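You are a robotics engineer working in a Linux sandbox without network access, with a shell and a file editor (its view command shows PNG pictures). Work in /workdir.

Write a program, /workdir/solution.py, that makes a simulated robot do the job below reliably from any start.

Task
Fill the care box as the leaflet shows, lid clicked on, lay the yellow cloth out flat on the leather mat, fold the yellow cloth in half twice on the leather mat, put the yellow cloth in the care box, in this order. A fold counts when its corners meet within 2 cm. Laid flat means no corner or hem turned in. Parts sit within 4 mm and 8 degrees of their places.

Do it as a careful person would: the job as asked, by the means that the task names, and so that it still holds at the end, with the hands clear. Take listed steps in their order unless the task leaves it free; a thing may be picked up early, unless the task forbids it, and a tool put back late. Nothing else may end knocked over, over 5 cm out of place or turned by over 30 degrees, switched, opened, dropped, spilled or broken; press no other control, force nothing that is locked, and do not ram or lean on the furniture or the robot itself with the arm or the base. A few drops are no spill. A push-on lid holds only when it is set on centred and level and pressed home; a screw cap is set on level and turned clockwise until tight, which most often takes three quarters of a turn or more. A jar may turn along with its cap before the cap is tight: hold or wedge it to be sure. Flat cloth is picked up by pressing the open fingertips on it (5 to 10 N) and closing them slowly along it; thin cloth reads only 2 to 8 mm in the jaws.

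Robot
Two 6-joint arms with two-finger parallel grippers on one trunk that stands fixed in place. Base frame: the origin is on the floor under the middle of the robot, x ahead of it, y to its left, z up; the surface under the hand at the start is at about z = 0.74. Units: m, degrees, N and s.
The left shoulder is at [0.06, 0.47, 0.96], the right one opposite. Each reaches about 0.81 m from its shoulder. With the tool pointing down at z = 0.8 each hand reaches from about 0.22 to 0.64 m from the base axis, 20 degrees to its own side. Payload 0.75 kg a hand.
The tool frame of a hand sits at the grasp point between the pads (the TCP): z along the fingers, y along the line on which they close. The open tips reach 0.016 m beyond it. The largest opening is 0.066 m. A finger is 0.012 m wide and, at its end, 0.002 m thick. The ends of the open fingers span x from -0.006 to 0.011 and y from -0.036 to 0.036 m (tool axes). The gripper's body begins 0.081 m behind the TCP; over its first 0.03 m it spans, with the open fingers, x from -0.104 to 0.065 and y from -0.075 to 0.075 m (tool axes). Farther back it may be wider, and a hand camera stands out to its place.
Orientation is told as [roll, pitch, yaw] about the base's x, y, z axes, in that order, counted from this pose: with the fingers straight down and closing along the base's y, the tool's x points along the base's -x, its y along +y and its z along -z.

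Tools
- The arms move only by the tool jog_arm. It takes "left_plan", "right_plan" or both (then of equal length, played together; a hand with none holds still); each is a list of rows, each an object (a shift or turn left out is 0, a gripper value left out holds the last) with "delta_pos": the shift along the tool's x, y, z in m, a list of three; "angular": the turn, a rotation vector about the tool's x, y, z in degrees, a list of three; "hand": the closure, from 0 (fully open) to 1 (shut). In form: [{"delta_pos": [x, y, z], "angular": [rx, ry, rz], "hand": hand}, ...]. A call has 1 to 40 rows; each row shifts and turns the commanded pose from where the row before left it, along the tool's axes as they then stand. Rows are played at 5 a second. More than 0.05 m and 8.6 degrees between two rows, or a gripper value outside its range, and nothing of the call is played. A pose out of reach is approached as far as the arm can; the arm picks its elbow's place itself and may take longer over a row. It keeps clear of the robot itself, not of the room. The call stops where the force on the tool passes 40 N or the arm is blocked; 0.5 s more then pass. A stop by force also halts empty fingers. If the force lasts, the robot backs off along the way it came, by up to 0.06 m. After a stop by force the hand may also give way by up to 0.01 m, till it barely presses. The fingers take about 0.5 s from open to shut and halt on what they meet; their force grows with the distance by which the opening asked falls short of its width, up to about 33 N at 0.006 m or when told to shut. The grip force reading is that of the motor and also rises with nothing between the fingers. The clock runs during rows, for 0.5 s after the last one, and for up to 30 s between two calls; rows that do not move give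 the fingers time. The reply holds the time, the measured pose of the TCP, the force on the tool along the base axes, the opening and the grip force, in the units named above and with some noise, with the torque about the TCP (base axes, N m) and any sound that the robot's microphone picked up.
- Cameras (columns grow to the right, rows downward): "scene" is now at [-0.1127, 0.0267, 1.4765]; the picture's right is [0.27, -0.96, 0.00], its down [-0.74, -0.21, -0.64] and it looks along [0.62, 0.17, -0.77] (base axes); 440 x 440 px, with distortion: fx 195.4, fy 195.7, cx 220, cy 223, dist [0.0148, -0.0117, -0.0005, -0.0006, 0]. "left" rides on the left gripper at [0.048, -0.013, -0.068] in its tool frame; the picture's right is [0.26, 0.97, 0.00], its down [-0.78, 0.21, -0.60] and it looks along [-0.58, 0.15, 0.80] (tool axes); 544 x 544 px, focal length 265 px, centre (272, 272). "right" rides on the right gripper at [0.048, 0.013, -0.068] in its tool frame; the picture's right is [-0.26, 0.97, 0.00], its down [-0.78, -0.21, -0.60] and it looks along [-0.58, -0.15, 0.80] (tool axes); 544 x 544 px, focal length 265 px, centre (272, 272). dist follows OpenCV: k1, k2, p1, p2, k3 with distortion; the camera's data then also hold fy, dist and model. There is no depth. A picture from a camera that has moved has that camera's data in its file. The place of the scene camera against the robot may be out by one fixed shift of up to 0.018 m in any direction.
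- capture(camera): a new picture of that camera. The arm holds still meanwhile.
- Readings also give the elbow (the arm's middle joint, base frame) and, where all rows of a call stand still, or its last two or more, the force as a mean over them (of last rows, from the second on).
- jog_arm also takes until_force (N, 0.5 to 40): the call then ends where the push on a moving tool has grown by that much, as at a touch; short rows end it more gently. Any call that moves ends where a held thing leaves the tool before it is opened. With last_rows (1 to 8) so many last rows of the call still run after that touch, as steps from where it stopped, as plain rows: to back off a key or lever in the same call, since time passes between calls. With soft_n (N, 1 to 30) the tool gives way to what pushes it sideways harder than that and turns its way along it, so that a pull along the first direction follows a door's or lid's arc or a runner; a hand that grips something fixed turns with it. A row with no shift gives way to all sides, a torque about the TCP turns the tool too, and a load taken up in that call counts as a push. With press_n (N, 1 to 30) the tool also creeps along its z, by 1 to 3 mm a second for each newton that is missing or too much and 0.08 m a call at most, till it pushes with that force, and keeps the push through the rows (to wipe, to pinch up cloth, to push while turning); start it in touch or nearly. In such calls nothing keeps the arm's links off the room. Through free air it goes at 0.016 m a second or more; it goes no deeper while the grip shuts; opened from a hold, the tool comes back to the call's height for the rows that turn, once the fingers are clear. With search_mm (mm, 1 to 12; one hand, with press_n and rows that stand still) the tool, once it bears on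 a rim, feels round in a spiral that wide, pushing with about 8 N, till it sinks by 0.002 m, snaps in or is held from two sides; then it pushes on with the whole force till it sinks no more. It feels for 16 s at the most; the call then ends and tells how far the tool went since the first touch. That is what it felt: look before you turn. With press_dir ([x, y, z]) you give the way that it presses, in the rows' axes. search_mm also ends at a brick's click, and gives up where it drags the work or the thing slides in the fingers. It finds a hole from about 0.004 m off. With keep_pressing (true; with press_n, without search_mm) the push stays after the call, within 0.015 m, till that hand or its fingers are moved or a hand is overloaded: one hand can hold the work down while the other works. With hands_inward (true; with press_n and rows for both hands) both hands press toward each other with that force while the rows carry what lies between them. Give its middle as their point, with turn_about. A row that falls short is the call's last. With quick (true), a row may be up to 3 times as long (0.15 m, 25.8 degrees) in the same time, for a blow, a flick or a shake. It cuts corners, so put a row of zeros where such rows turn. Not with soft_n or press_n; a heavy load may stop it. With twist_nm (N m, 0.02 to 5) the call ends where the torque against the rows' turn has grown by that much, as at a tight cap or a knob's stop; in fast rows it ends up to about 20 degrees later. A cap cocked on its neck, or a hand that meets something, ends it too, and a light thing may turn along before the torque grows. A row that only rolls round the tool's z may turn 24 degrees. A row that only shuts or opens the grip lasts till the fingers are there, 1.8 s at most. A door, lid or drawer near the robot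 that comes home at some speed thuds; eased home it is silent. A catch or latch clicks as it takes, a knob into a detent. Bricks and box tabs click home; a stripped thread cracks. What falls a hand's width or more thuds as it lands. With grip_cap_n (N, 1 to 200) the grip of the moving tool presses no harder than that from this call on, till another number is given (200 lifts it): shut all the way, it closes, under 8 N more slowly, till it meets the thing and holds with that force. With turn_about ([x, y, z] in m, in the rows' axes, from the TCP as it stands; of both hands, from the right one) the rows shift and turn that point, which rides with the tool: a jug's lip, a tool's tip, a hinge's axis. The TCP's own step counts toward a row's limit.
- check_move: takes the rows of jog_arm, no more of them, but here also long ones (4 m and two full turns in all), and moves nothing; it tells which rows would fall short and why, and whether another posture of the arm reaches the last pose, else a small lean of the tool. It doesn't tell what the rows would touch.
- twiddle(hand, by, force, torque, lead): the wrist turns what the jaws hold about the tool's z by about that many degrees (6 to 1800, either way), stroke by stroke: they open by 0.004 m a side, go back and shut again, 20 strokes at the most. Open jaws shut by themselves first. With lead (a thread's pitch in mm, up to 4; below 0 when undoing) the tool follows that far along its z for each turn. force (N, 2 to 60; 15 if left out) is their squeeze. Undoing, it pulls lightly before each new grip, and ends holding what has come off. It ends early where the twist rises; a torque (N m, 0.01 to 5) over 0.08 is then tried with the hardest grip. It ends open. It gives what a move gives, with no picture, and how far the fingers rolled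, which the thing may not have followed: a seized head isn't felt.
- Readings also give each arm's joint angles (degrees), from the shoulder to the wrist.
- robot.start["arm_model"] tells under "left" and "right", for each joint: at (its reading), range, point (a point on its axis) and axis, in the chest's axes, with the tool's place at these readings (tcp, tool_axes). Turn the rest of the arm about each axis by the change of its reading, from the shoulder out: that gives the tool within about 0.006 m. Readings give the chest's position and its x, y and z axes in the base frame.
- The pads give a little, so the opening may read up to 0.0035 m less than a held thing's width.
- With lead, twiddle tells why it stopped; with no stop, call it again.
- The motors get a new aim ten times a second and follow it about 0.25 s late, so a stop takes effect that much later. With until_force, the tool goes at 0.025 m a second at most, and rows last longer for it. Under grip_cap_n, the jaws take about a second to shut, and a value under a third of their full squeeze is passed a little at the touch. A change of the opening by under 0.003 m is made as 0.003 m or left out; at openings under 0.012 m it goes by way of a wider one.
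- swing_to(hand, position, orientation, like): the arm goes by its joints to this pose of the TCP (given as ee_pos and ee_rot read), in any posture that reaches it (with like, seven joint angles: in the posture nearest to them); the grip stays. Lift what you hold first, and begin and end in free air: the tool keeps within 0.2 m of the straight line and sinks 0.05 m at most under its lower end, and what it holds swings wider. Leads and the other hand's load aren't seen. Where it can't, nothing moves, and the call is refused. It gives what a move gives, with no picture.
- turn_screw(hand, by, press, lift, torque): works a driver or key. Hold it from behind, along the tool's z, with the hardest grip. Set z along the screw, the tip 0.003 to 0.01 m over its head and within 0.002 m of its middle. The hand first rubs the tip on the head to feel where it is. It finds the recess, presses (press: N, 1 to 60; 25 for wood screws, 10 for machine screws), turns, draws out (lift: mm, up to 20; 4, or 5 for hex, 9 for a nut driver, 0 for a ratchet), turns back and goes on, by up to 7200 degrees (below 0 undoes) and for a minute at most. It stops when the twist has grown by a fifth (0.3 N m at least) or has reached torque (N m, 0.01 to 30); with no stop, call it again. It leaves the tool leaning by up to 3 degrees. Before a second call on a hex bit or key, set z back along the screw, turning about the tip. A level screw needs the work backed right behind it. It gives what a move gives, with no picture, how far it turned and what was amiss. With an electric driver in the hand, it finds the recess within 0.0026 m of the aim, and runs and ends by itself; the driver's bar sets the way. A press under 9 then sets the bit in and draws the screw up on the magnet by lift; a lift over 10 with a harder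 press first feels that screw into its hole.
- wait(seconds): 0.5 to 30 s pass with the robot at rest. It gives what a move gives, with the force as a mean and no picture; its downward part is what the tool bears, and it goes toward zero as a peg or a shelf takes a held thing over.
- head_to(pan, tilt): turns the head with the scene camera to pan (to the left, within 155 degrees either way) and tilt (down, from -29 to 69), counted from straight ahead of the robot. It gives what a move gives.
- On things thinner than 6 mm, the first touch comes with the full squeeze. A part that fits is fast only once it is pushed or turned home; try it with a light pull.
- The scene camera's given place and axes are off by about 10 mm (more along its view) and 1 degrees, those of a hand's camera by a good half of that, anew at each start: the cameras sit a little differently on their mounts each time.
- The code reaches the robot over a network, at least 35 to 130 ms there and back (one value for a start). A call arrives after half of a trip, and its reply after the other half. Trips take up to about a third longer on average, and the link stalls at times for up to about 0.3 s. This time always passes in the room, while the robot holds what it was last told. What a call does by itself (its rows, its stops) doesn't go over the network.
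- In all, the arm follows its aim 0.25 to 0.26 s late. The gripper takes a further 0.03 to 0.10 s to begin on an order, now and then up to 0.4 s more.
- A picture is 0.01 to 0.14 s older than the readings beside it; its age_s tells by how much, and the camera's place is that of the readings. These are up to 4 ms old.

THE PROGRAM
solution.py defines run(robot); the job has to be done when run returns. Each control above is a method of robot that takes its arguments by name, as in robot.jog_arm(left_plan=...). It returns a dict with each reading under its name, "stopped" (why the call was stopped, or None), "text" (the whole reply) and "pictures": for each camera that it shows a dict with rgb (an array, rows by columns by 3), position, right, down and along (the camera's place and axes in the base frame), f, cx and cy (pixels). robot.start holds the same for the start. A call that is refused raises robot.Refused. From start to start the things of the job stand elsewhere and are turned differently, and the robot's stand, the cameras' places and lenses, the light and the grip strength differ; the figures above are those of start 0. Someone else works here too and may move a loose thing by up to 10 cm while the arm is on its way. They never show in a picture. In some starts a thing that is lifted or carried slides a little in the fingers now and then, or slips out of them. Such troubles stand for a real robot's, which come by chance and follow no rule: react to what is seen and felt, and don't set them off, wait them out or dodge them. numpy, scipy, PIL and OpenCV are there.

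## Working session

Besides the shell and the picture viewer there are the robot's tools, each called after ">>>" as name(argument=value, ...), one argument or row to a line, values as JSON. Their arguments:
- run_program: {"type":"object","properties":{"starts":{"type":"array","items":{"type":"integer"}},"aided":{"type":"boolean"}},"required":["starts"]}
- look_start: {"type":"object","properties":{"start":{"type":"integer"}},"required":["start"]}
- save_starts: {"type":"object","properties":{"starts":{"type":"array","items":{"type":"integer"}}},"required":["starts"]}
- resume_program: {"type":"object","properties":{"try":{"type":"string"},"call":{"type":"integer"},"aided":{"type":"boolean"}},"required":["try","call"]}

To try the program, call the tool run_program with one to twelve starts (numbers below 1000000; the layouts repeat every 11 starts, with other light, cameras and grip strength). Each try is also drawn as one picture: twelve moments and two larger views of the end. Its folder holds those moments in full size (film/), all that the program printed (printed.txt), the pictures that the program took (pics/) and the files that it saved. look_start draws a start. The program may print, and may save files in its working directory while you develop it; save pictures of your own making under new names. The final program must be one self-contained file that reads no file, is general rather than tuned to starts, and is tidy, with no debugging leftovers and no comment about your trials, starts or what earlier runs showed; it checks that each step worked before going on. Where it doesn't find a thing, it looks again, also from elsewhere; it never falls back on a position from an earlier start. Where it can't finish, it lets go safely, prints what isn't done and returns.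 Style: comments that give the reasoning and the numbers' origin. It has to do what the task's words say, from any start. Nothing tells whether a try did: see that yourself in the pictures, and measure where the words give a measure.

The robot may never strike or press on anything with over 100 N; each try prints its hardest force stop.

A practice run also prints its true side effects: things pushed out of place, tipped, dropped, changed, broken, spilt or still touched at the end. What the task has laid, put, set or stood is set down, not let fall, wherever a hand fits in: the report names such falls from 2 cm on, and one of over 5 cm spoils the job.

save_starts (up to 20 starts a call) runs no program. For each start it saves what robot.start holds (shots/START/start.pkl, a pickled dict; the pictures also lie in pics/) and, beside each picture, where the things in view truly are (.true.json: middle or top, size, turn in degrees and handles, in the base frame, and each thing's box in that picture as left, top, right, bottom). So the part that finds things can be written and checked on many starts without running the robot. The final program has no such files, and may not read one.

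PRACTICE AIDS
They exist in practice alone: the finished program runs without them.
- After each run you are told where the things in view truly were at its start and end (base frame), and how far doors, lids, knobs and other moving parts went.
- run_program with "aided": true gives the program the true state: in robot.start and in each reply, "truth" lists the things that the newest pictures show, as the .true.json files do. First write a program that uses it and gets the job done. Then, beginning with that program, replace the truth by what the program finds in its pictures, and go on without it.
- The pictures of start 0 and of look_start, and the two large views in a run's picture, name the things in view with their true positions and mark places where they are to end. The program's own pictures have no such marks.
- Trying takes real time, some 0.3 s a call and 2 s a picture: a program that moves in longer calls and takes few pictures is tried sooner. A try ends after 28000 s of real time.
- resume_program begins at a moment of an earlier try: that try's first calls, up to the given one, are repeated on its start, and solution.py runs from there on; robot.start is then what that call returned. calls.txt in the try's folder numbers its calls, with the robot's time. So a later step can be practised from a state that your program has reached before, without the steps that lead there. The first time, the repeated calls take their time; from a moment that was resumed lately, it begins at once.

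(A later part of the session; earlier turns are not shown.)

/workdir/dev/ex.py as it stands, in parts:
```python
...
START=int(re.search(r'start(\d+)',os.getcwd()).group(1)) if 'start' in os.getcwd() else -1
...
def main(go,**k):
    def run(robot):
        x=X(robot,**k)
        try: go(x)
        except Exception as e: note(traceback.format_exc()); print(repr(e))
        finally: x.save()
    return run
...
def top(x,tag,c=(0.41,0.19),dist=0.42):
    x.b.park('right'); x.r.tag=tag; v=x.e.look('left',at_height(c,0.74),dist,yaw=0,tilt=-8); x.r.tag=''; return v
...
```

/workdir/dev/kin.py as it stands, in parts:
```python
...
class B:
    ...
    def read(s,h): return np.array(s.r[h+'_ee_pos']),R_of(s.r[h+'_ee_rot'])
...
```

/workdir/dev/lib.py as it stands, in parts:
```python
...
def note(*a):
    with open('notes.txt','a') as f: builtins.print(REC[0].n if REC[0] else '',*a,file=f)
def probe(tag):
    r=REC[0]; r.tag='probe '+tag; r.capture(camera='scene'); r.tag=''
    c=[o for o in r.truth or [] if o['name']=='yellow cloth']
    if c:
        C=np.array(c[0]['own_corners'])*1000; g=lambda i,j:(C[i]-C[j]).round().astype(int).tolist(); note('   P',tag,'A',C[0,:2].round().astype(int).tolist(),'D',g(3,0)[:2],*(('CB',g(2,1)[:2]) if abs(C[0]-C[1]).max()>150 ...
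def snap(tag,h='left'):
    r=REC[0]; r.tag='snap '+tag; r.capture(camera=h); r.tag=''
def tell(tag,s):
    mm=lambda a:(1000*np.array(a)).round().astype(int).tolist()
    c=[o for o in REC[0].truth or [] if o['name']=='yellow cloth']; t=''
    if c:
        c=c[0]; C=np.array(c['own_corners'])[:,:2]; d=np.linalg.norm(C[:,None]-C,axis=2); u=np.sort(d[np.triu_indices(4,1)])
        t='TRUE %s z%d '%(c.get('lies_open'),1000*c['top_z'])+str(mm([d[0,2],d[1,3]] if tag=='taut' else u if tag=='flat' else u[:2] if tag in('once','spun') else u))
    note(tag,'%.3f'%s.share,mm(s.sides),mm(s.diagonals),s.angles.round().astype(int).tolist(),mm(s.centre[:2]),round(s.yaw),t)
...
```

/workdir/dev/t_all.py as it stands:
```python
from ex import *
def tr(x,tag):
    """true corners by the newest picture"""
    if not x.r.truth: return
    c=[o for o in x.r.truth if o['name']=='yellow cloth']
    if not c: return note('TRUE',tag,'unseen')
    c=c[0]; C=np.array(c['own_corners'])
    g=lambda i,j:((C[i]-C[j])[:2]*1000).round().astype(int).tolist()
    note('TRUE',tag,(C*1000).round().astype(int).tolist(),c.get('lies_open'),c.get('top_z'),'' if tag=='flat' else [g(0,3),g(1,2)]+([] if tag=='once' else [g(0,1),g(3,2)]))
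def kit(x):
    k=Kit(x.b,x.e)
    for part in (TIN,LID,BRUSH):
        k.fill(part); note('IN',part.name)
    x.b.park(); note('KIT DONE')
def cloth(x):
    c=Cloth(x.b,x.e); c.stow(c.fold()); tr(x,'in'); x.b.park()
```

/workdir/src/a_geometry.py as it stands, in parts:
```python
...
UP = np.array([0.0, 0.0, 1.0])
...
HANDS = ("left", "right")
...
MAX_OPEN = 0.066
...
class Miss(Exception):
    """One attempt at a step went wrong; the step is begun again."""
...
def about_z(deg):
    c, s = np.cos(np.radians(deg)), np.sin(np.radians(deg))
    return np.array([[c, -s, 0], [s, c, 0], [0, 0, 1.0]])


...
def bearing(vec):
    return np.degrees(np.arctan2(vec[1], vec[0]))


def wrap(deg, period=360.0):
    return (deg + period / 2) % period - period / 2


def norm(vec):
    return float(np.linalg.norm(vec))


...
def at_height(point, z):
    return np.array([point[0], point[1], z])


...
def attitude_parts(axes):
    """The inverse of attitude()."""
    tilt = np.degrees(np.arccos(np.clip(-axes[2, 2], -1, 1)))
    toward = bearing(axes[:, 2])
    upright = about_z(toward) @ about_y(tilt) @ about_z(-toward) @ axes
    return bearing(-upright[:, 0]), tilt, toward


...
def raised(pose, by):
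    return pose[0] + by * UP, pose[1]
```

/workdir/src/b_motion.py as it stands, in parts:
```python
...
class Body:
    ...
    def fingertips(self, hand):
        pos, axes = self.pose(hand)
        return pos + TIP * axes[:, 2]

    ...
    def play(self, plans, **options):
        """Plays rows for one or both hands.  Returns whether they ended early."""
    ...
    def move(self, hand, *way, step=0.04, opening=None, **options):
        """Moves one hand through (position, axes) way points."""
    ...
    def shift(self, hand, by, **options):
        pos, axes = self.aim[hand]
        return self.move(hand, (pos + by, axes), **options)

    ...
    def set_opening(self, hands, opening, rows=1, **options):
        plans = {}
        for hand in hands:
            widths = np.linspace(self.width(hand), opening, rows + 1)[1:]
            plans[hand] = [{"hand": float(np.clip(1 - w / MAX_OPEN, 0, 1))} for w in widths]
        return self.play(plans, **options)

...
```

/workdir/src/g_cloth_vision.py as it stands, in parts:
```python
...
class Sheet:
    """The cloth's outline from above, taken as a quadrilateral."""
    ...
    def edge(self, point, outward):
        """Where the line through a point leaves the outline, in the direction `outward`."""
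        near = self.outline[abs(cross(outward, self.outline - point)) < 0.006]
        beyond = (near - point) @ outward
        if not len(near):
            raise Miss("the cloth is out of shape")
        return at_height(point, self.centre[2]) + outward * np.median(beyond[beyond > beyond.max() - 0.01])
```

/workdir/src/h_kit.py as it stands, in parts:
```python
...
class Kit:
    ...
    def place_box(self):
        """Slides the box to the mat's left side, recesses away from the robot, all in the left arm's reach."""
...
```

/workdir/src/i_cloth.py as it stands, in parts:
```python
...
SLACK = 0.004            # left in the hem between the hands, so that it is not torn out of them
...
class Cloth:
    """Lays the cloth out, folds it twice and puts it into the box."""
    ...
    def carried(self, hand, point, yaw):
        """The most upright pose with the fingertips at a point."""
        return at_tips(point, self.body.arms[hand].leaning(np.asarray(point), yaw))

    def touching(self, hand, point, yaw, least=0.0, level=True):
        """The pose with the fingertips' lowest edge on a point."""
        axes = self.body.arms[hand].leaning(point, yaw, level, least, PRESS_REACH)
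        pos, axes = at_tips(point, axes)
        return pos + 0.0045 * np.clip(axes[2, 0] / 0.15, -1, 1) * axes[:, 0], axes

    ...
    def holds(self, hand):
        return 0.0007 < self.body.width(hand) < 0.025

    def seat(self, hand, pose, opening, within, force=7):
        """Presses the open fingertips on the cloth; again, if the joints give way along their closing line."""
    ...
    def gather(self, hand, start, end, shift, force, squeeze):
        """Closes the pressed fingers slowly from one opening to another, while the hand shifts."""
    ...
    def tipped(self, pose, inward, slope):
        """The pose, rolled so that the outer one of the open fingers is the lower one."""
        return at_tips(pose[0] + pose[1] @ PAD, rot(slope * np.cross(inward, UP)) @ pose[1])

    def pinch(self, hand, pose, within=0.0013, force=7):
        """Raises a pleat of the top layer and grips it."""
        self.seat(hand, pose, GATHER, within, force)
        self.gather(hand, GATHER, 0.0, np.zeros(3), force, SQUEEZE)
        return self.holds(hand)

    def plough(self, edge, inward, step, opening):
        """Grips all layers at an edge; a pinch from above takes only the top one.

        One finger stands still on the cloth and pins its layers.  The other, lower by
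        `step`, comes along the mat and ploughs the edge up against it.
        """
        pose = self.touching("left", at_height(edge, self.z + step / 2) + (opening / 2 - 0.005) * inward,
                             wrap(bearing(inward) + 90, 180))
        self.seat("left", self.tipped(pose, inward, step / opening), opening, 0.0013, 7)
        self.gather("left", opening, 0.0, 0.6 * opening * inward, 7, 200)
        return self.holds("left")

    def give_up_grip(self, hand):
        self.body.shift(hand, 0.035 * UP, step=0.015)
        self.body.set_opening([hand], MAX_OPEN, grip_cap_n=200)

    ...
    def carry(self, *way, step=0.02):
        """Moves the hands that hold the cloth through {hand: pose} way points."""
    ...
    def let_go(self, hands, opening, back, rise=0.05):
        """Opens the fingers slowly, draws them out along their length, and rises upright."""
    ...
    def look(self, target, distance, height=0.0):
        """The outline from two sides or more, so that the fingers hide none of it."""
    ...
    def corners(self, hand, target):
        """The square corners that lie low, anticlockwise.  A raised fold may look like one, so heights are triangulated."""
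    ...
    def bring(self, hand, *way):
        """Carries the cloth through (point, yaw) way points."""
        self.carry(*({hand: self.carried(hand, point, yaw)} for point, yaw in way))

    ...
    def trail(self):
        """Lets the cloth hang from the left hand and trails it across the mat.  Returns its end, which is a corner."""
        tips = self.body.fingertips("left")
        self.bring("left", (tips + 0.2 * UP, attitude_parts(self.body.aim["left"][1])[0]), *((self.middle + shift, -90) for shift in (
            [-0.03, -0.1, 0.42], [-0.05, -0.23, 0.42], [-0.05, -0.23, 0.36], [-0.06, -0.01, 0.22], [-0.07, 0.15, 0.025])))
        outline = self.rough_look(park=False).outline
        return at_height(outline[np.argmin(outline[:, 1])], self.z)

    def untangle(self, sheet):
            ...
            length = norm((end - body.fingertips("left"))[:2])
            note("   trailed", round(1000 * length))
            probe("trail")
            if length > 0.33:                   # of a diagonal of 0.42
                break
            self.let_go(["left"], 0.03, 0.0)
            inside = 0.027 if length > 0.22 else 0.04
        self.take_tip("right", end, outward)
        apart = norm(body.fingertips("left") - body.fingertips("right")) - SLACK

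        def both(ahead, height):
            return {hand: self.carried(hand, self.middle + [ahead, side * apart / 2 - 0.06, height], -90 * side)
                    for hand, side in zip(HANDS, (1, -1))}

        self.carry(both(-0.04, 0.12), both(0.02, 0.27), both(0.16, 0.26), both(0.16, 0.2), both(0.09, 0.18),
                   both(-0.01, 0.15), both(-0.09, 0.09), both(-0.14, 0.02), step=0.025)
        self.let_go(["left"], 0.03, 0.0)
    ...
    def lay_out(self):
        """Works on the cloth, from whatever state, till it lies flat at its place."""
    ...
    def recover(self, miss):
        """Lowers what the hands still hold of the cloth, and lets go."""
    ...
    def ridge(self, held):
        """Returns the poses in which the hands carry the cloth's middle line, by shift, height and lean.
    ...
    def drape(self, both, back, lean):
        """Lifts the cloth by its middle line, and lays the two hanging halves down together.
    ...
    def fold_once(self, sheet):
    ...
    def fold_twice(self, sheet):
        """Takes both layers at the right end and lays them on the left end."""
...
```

```bash
cd /workdir; for f in t_v1 t_v2 t_v3 t_v6; do echo "## $f"; grep -n "\ba *=\|a=\|def \|V *=" dev/$f.py | cut -c1-240; done; sed -n 1,40p dev/t_v6.py | cut -c1-200; python3 dev/k5.py 164_start5,164_start16,164_start31,164_start29,164_start9,164_start25,164_start1,164_start23 Wshut,Wlanded,mid 6 300
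```

```text
## t_v1
2:def pr(x,tag):
3:    x.r.tag='probe '+tag; x.r.capture(camera='scene'); x.r.tag=''
8:def flat(x,c):
11:def fold1(x,c,sheet,squeeze,variants):
20:    def both(nearer, height, lean):
36:def fold2(x,c,sheet,a,opening,variants):
43:    def at(tips,lean):
58:def go(x):
62:    a=(0.04,0.06,0.085)[i//4]; h=0.025+0.6*a
63:    V=[(0.04,0,h),(0.03,0.03,h),(0,0.04,h),None]; V=V[i%4:]+V[:i%4]
## t_v2
2:def fold2(x,c,sheet,a,short,opening=0.05,H=0.09,leans=(67,68,49)):
9:    def at(tips,lean):
17:def go(x):
23:            J=[dict(a=0.06,short=0.016),dict(a=0.045,short=0.012)][(i+k)%2]; note(J)
## t_v3
2:def snap(x,tag,cams=('left',)):
4:        x.r.tag='snap '+tag; x.r.capture(camera=h); x.r.tag=''
8:def wipe(x,c,corner,left,ahead,inside=0.035,opening=0.045,h=0.007):
14:def fold2(x,c,sheet,a,short,leans,ts,opening=0.05,H=0.09):
21:    def at(tips,lean):
34:def go(x):
38:    J=dict(leans=(0,(67,45)[i%2],0,0),ts=(0,0.45,0.6,1),a=(0.07,0.055)[i//2%2],short=0.008); note(J)
## t_v6
2:def fold2(x,c,sheet,a,short,leans,ts,opening=0.05,H=0.09,back=0.044,h=0.009):
9:    def at(tips,lean):
22:def go(x):
26:    J=dict(leans=(0,(0,-20,20)[i%3],0,0),ts=(0,0.45,0.6,1),a=(0.07,0.045)[i//3%2],short=0.008); note('J',J['leans'][1],J['a'])
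from t_v3 import *
def fold2(x,c,sheet,a,short,leans,ts,opening=0.05,H=0.09,back=0.044,h=0.009):
    body, left, ahead = c.body, sheet.left, sheet.ahead
    end = sheet.edge(sheet.corners[1] - a * ahead, -left)
    if not c.plough(end, left, 0.0035, opening): raise Miss("the cloth's end was not gripped")
    snap(x,'shut')
    start, axes = body.fingertips("left"), body.pose("left")[1]
    goal = sheet.edge(sheet.corners[2] - (a-short) * ahead, left) - back * left + 0.016 * UP
    def at(tips,lean):
        turned = rot(-np.radians(lean) * ahead) @ axes
        return {"left": (tips - TIP * turned[:, 2], turned)}
    arc=lambda t: at(start + (goal - start) * (1 - np.cos(np.pi * t)) / 2 + H * np.sin(np.pi * t) * UP, np.interp(t, ts, leans))
    last=0
    for t in (0.4,0.7,1.0):
        c.carry(*map(arc,np.arange(last+0.05,t+0.01,0.05)),step=0.015); last=t
        if t==1: body.settle("left", within=0.002, tries=2)
        snap(x,str(t))
    if leans[-1]<49: c.carry(at(goal,49))
    c.unhand("left", left); snap(x,'free',['scene'])
    wipe(x,c,sheet.corners[2],left,ahead,h=h); snap(x,'wiped',['scene'])
    sheet = c.look(sheet.centre + 0.07 * left, 0.28, 0.004); tell("twice", sheet)
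def go(x):
    c=Cloth(x.b,x.e); i=START if START<11 else 11
    Kit(x.b,x.e).place_box()
    s=c.lay_out(True,1); Sheet.is_rectangle=lambda *a:True; s=c.fold_once(s)
    J=dict(leans=(0,(0,-20,20)[i%3],0,0),ts=(0,0.45,0.6,1),a=(0.07,0.045)[i//3%2],short=0.008); note('J',J['leans'][1],J['a'])
    fold2(x,c,s,**J)
```

View /workdir/dev/m.png

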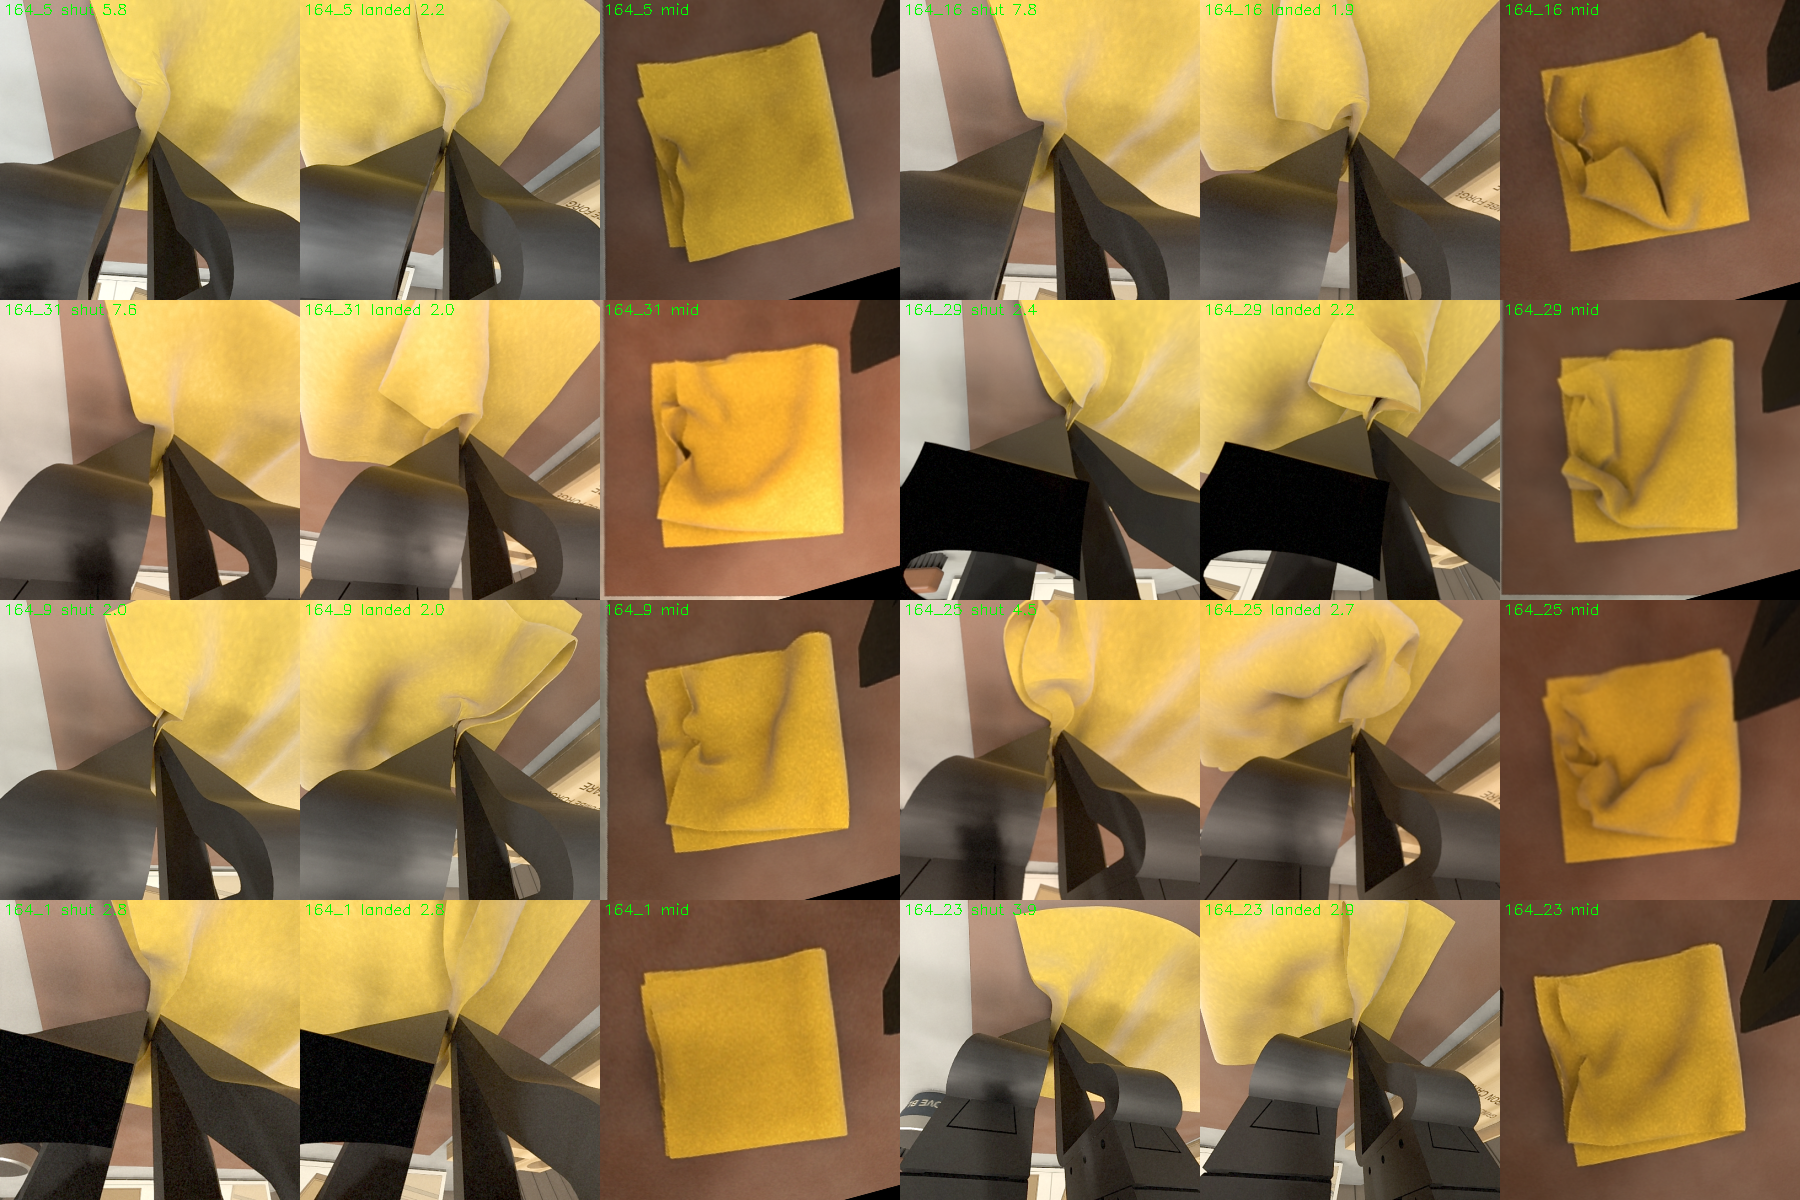

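```bash
cd /workdir; for r in 160 163 164; do for d in runs/${r}_*; do echo -n "$(basename $d | sed 's/start//') $(stat -c %w $d | cut -c12-19)-$(stat -c %y $d/data.pkl | cut -c12-19) $(tail -1 $d/calls.txt | cut -c1-22) | "; done; echo; done; nproc; head -3 runs/164_start1/calls.txt | cut -c1-200
```

```text
160_22 22:58:52-23:18:29 561 798.0 s jog_arm | 160_23 22:58:52-23:16:30 536 722.7 s jog_arm | 160_24 22:59:15-23:40:53 1103 1803.3 s jog_arm | 160_25 22:58:52-23:17:34 566 763.9 s jog_arm | 160_26 22:58:52-23:16:13 548 714.4 s jog_arm | 160_27 22:59:16-23:23:35 713 1068.7 s jog_arm | 160_28 22:59:08-23:19:36 644 867.7 s jog_arm | 160_29 22:59:16-23:37:36 1157 1767.8 s jog_arm | 160_30 22:58:51-23:23:12 739 1030.6 s jog_arm | 160_31 22:58:50-23:18:14 668 879.9 s jog_arm | 160_32 22:59:10-23:30:25 859 1289.7 s jog_arm | 160_33 22:59:10-23:16:14 553 731.8 s jog_arm | 
163_0 00:11:39-00:15:00 91 131.6 s capture | 163_1 00:11:38-00:24:50 324 450.6 s capture | 163_12 00:11:40-00:24:53 295 451.5 s capture | 163_16 00:11:55-00:24:49 315 447.0 s capture | 163_22 00:11:59-00:25:06 323 482.2 s capture | 163_23 00:11:56-00:23:10 300 437.1 s capture | 163_25 00:11:39-00:23:19 295 434.4 s capture | 163_26 00:11:57-00:22:22 254 394.8 s capture | 163_29 00:11:54-00:24:26 327 467.7 s capture | 163_31 00:11:54-00:25:19 355 481.0 s capture | 163_5 00:11:39-00:25:58 348 497.9 s capture | 163_9 00:11:38-00:24:24 322 468.5 s capture | 
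164_0 00:34:13-00:36:16 49 67.8 s jog_arm | 164_1 00:34:32-00:57:11 374 590.6 s jog_arm | 164_12 00:34:33-00:36:45 49 74.0 s jog_arm | 164_16 00:34:30-00:56:29 371 590.7 s jog_arm | 164_22 00:34:35-00:58:19 357 590.9 s jog_arm | 164_23 00:34:12-00:58:21 364 592.7 s capture | 164_25 00:34:13-00:58:35 366 590.6 s jog_arm | 164_26 00:34:13-00:36:43 51 70.0 s jog_arm | 164_29 00:34:11-00:57:21 364 599.9 s capture | 164_31 00:34:12-00:56:48 375 590.3 s jog_arm | 164_5 00:34:31-00:56:56 366 590.4 s jog_arm | 164_9 00:34:37-00:57:19 356 590.2 s jog_arm | 
2
1 2.4 s jog_arm
2 3.5 s head_to
3 3.5 s capture
```

```bash
cd /workdir; python3 - <<'E'
p='src/i_cloth.py'; s=open(p).read()
s=s.replace('''    def plough(self, edge, inward, step, opening):''','''    def plough(self, edge, inward, step, opening, hand="left", lean=0):''')
s=s.replace('''        pose = self.touching("left", at_height(edge, self.z + step / 2) + (opening / 2 - 0.005) * inward,
                             wrap(bearing(inward) + 90, 180))
        self.seat("left", self.tipped(pose, inward, step / opening), opening, 0.0013, 7)
        self.gather("left", opening, 0.0, 0.6 * opening * inward, 7, 200)
        return self.holds("left")''','''        yaw = 45 * self.body.arms[hand].sign
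        pose = self.touching(hand, at_height(edge, self.z + step / 2) + (opening / 2 - 0.005) * inward,
                             yaw + wrap(bearing(inward) + 90 - yaw, 180), lean)
        self.seat(hand, self.tipped(pose, inward, step / opening), opening, 0.0013, 7)
        self.gather(hand, opening, 0.0, 0.6 * opening * inward, 7, 200)
        return self.holds(hand)''')
s=s.replace('''[-0.03, -0.1, 0.42], [-0.05, -0.23, 0.42], [-0.05, -0.23, 0.36], [-0.06, -0.01, 0.22], [-0.07, 0.15, 0.025]''','''[0, -0.1, 0.42], [-0.01, -0.21, 0.42], [-0.01, -0.21, 0.36], [-0.02, -0.01, 0.22], [-0.02, 0.15, 0.025]''')
s=s.replace('''apart = norm(body.fingertips("left") - body.fingertips("right")) - SLACK''','''apart = norm(body.fingertips("left") - body.fingertips("right")) - 0.035''')
open(p,'w').write(s)
E
cat > dev/t_z5.py <<'E'
from t_all import *
class Done(BaseException): pass
def hang(c,sheet,mode):
    b=c.body; way=sheet.ahead
    if not c.plough(sheet.edge(sheet.centre,-way),way,0.003,0.045): c.give_up_grip('left'); note('no grip'); return c.look(sheet.centre,0.3,0.004)
    snap('edge')
    yaw=attitude_parts(b.aim['left'][1])[0]; final=yaw-sheet.yaw; end=np.array([0.335,c.middle[1]+0.06,c.z])
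    P=lambda back,h:(end+[back,0,h],final); top=(0.19,0.14) if mode!='half' else (0.12,0.085)
    c.bring('left',(b.fingertips('left')+0.02*way+0.06*UP,yaw),(b.fingertips('left')+0.07*way+top[1]*UP,yaw),P(*top))
    if mode!='full':
        pos,ax=b.aim['left']; b.move('left',*[(pos+s*0.025*UP+0.015*s*way,ax) for s in (1,-0.2,1,-0.2,1,0)],step=0.045)
    probe('hung'); snap('hung')
    path=[(0.19,0.113),(0.15,0.104),(0.093,0.086),(0.048,0.053),(0.017,0.016),(0,0.008)][2*(mode=='half'):]
    c.carry(*({'left':c.carried('left',*P(*p))} for p in path),step=0.015)
    c.let_go(['left'],0.04,0.0)
    s=c.look(end+[0.04,0,0],0.28,0.004); probe('h_'+mode); tell('hung',s); return s
def unfold(c,s):
    b=c.body; p=at_height(s.corners[3]+0.045*s.ahead-0.032*s.left,c.z+0.005)
    for f in (6,9,12):
        if c.pinch('left',c.touching('left',p,s.yaw-90),0.003,f): break
        c.give_up_grip('left')
    start,axes=b.fingertips('left'),b.pose('left')[1]; goal=start-0.235*s.left+0.012*UP
    def at(t):
        tips=start+(goal-start)*(1-np.cos(np.pi*t))/2+0.11*np.sin(np.pi*t)*UP
        return {'left':c.carried('left',tips,s.yaw-90)}
    c.carry(*map(at,np.linspace(0.1,1,10)),step=0.02); snap('back')
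    b.set_opening(['left'],0.03,2); b.shift('left',-0.03*s.left+0.004*UP,step=0.01); b.shift('left',0.05*UP,step=0.02); b.set_opening(['left'],MAX_OPEN,grip_cap_n=200)
    s=c.look(c.middle-[0.04,0,0],0.34,0.001); probe('unfolded'); tell('once',s); return s
def redrape(c,s):
    b=c.body; held={}
    for hand,k,side,lean in (('left',3,-1,0),('right',0,1,24)):
        if not c.plough(s.edge(s.corners[k]+0.032*side*s.left+0.03*s.ahead,-s.ahead),s.ahead,0.003,0.045,hand,lean): raise Miss('no edge')
        held[hand]=b.pose(hand)
    mid=(held['left'][0]+held['right'][0])/2; R=about_z(-s.yaw); to=at_height([0.45,c.middle[1]],mid[2])
    c.carry({h:raised(b.aim[h],0.08) for h in HANDS},step=0.015)
    held={h:(to+R@(p-mid),R@a) for h,(p,a) in held.items()}
    c.drape(c.ridge(held),0.1,15)
    s=c.look(c.middle,0.34,0.001); probe('redraped'); tell('once',s); return s
A=[5,9,16,23,25,26,29,31,2,24,27,32]
def go(x):
    c=Cloth(x.b,x.e); b=x.b; play=b.play; i=A.index(START)
    def timed(*a,**k):
        if b.state['time']>570: raise Done
        return play(*a,**k)
    b.play=timed
    try:
        Kit(x.b,x.e).place_box()
        def no(s): raise Done
        c.untangle=no
        Cloth.is_flat=lambda self,s: s.share>0.88
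        s=c.lay_out()
        Sheet.is_rectangle=lambda *a:True
        try: s=c.fold_once(s)
        except Miss as m: c.recover(m); s=c.look(c.middle,0.34,0.001)
        if not 0.42<s.share<0.56: return
        smooth=c.smooth; c.smooth=lambda s:s; c.is_packet=lambda s:True
        s=c.fold_twice(s)
        for op in [('full','smooth'),('smooth','shake'),('shake','smooth'),('half','smooth'),('smooth','full'),('shake','smooth')][i%6]:
            try:
                if op=='smooth': c.smooth=smooth; s=smooth(s); probe('h_smooth'); tell('smoothed',s)
                else: s=hang(c,s,op)
            except Miss as m: c.recover(m); s=c.look(c.middle,0.34,0.004)
        s=redrape(c,unfold(c,s))
        if 0.42<s.share<0.56: c.fold_twice(s)
    except Done: note('time up')
E
cat > solution.py <<'E'
import sys; sys.path.insert(0,'/workdir/dev')
from t_z5 import *
run=main(go)
E
python3 -c "import solution"; grep -n "def wrap" -A4 src/a_geometry.py
```

```text
62:def wrap(deg, period=360.0):
63-    return (deg + period / 2) % period - period / 2
64-
65-
66-def norm(vec):
```

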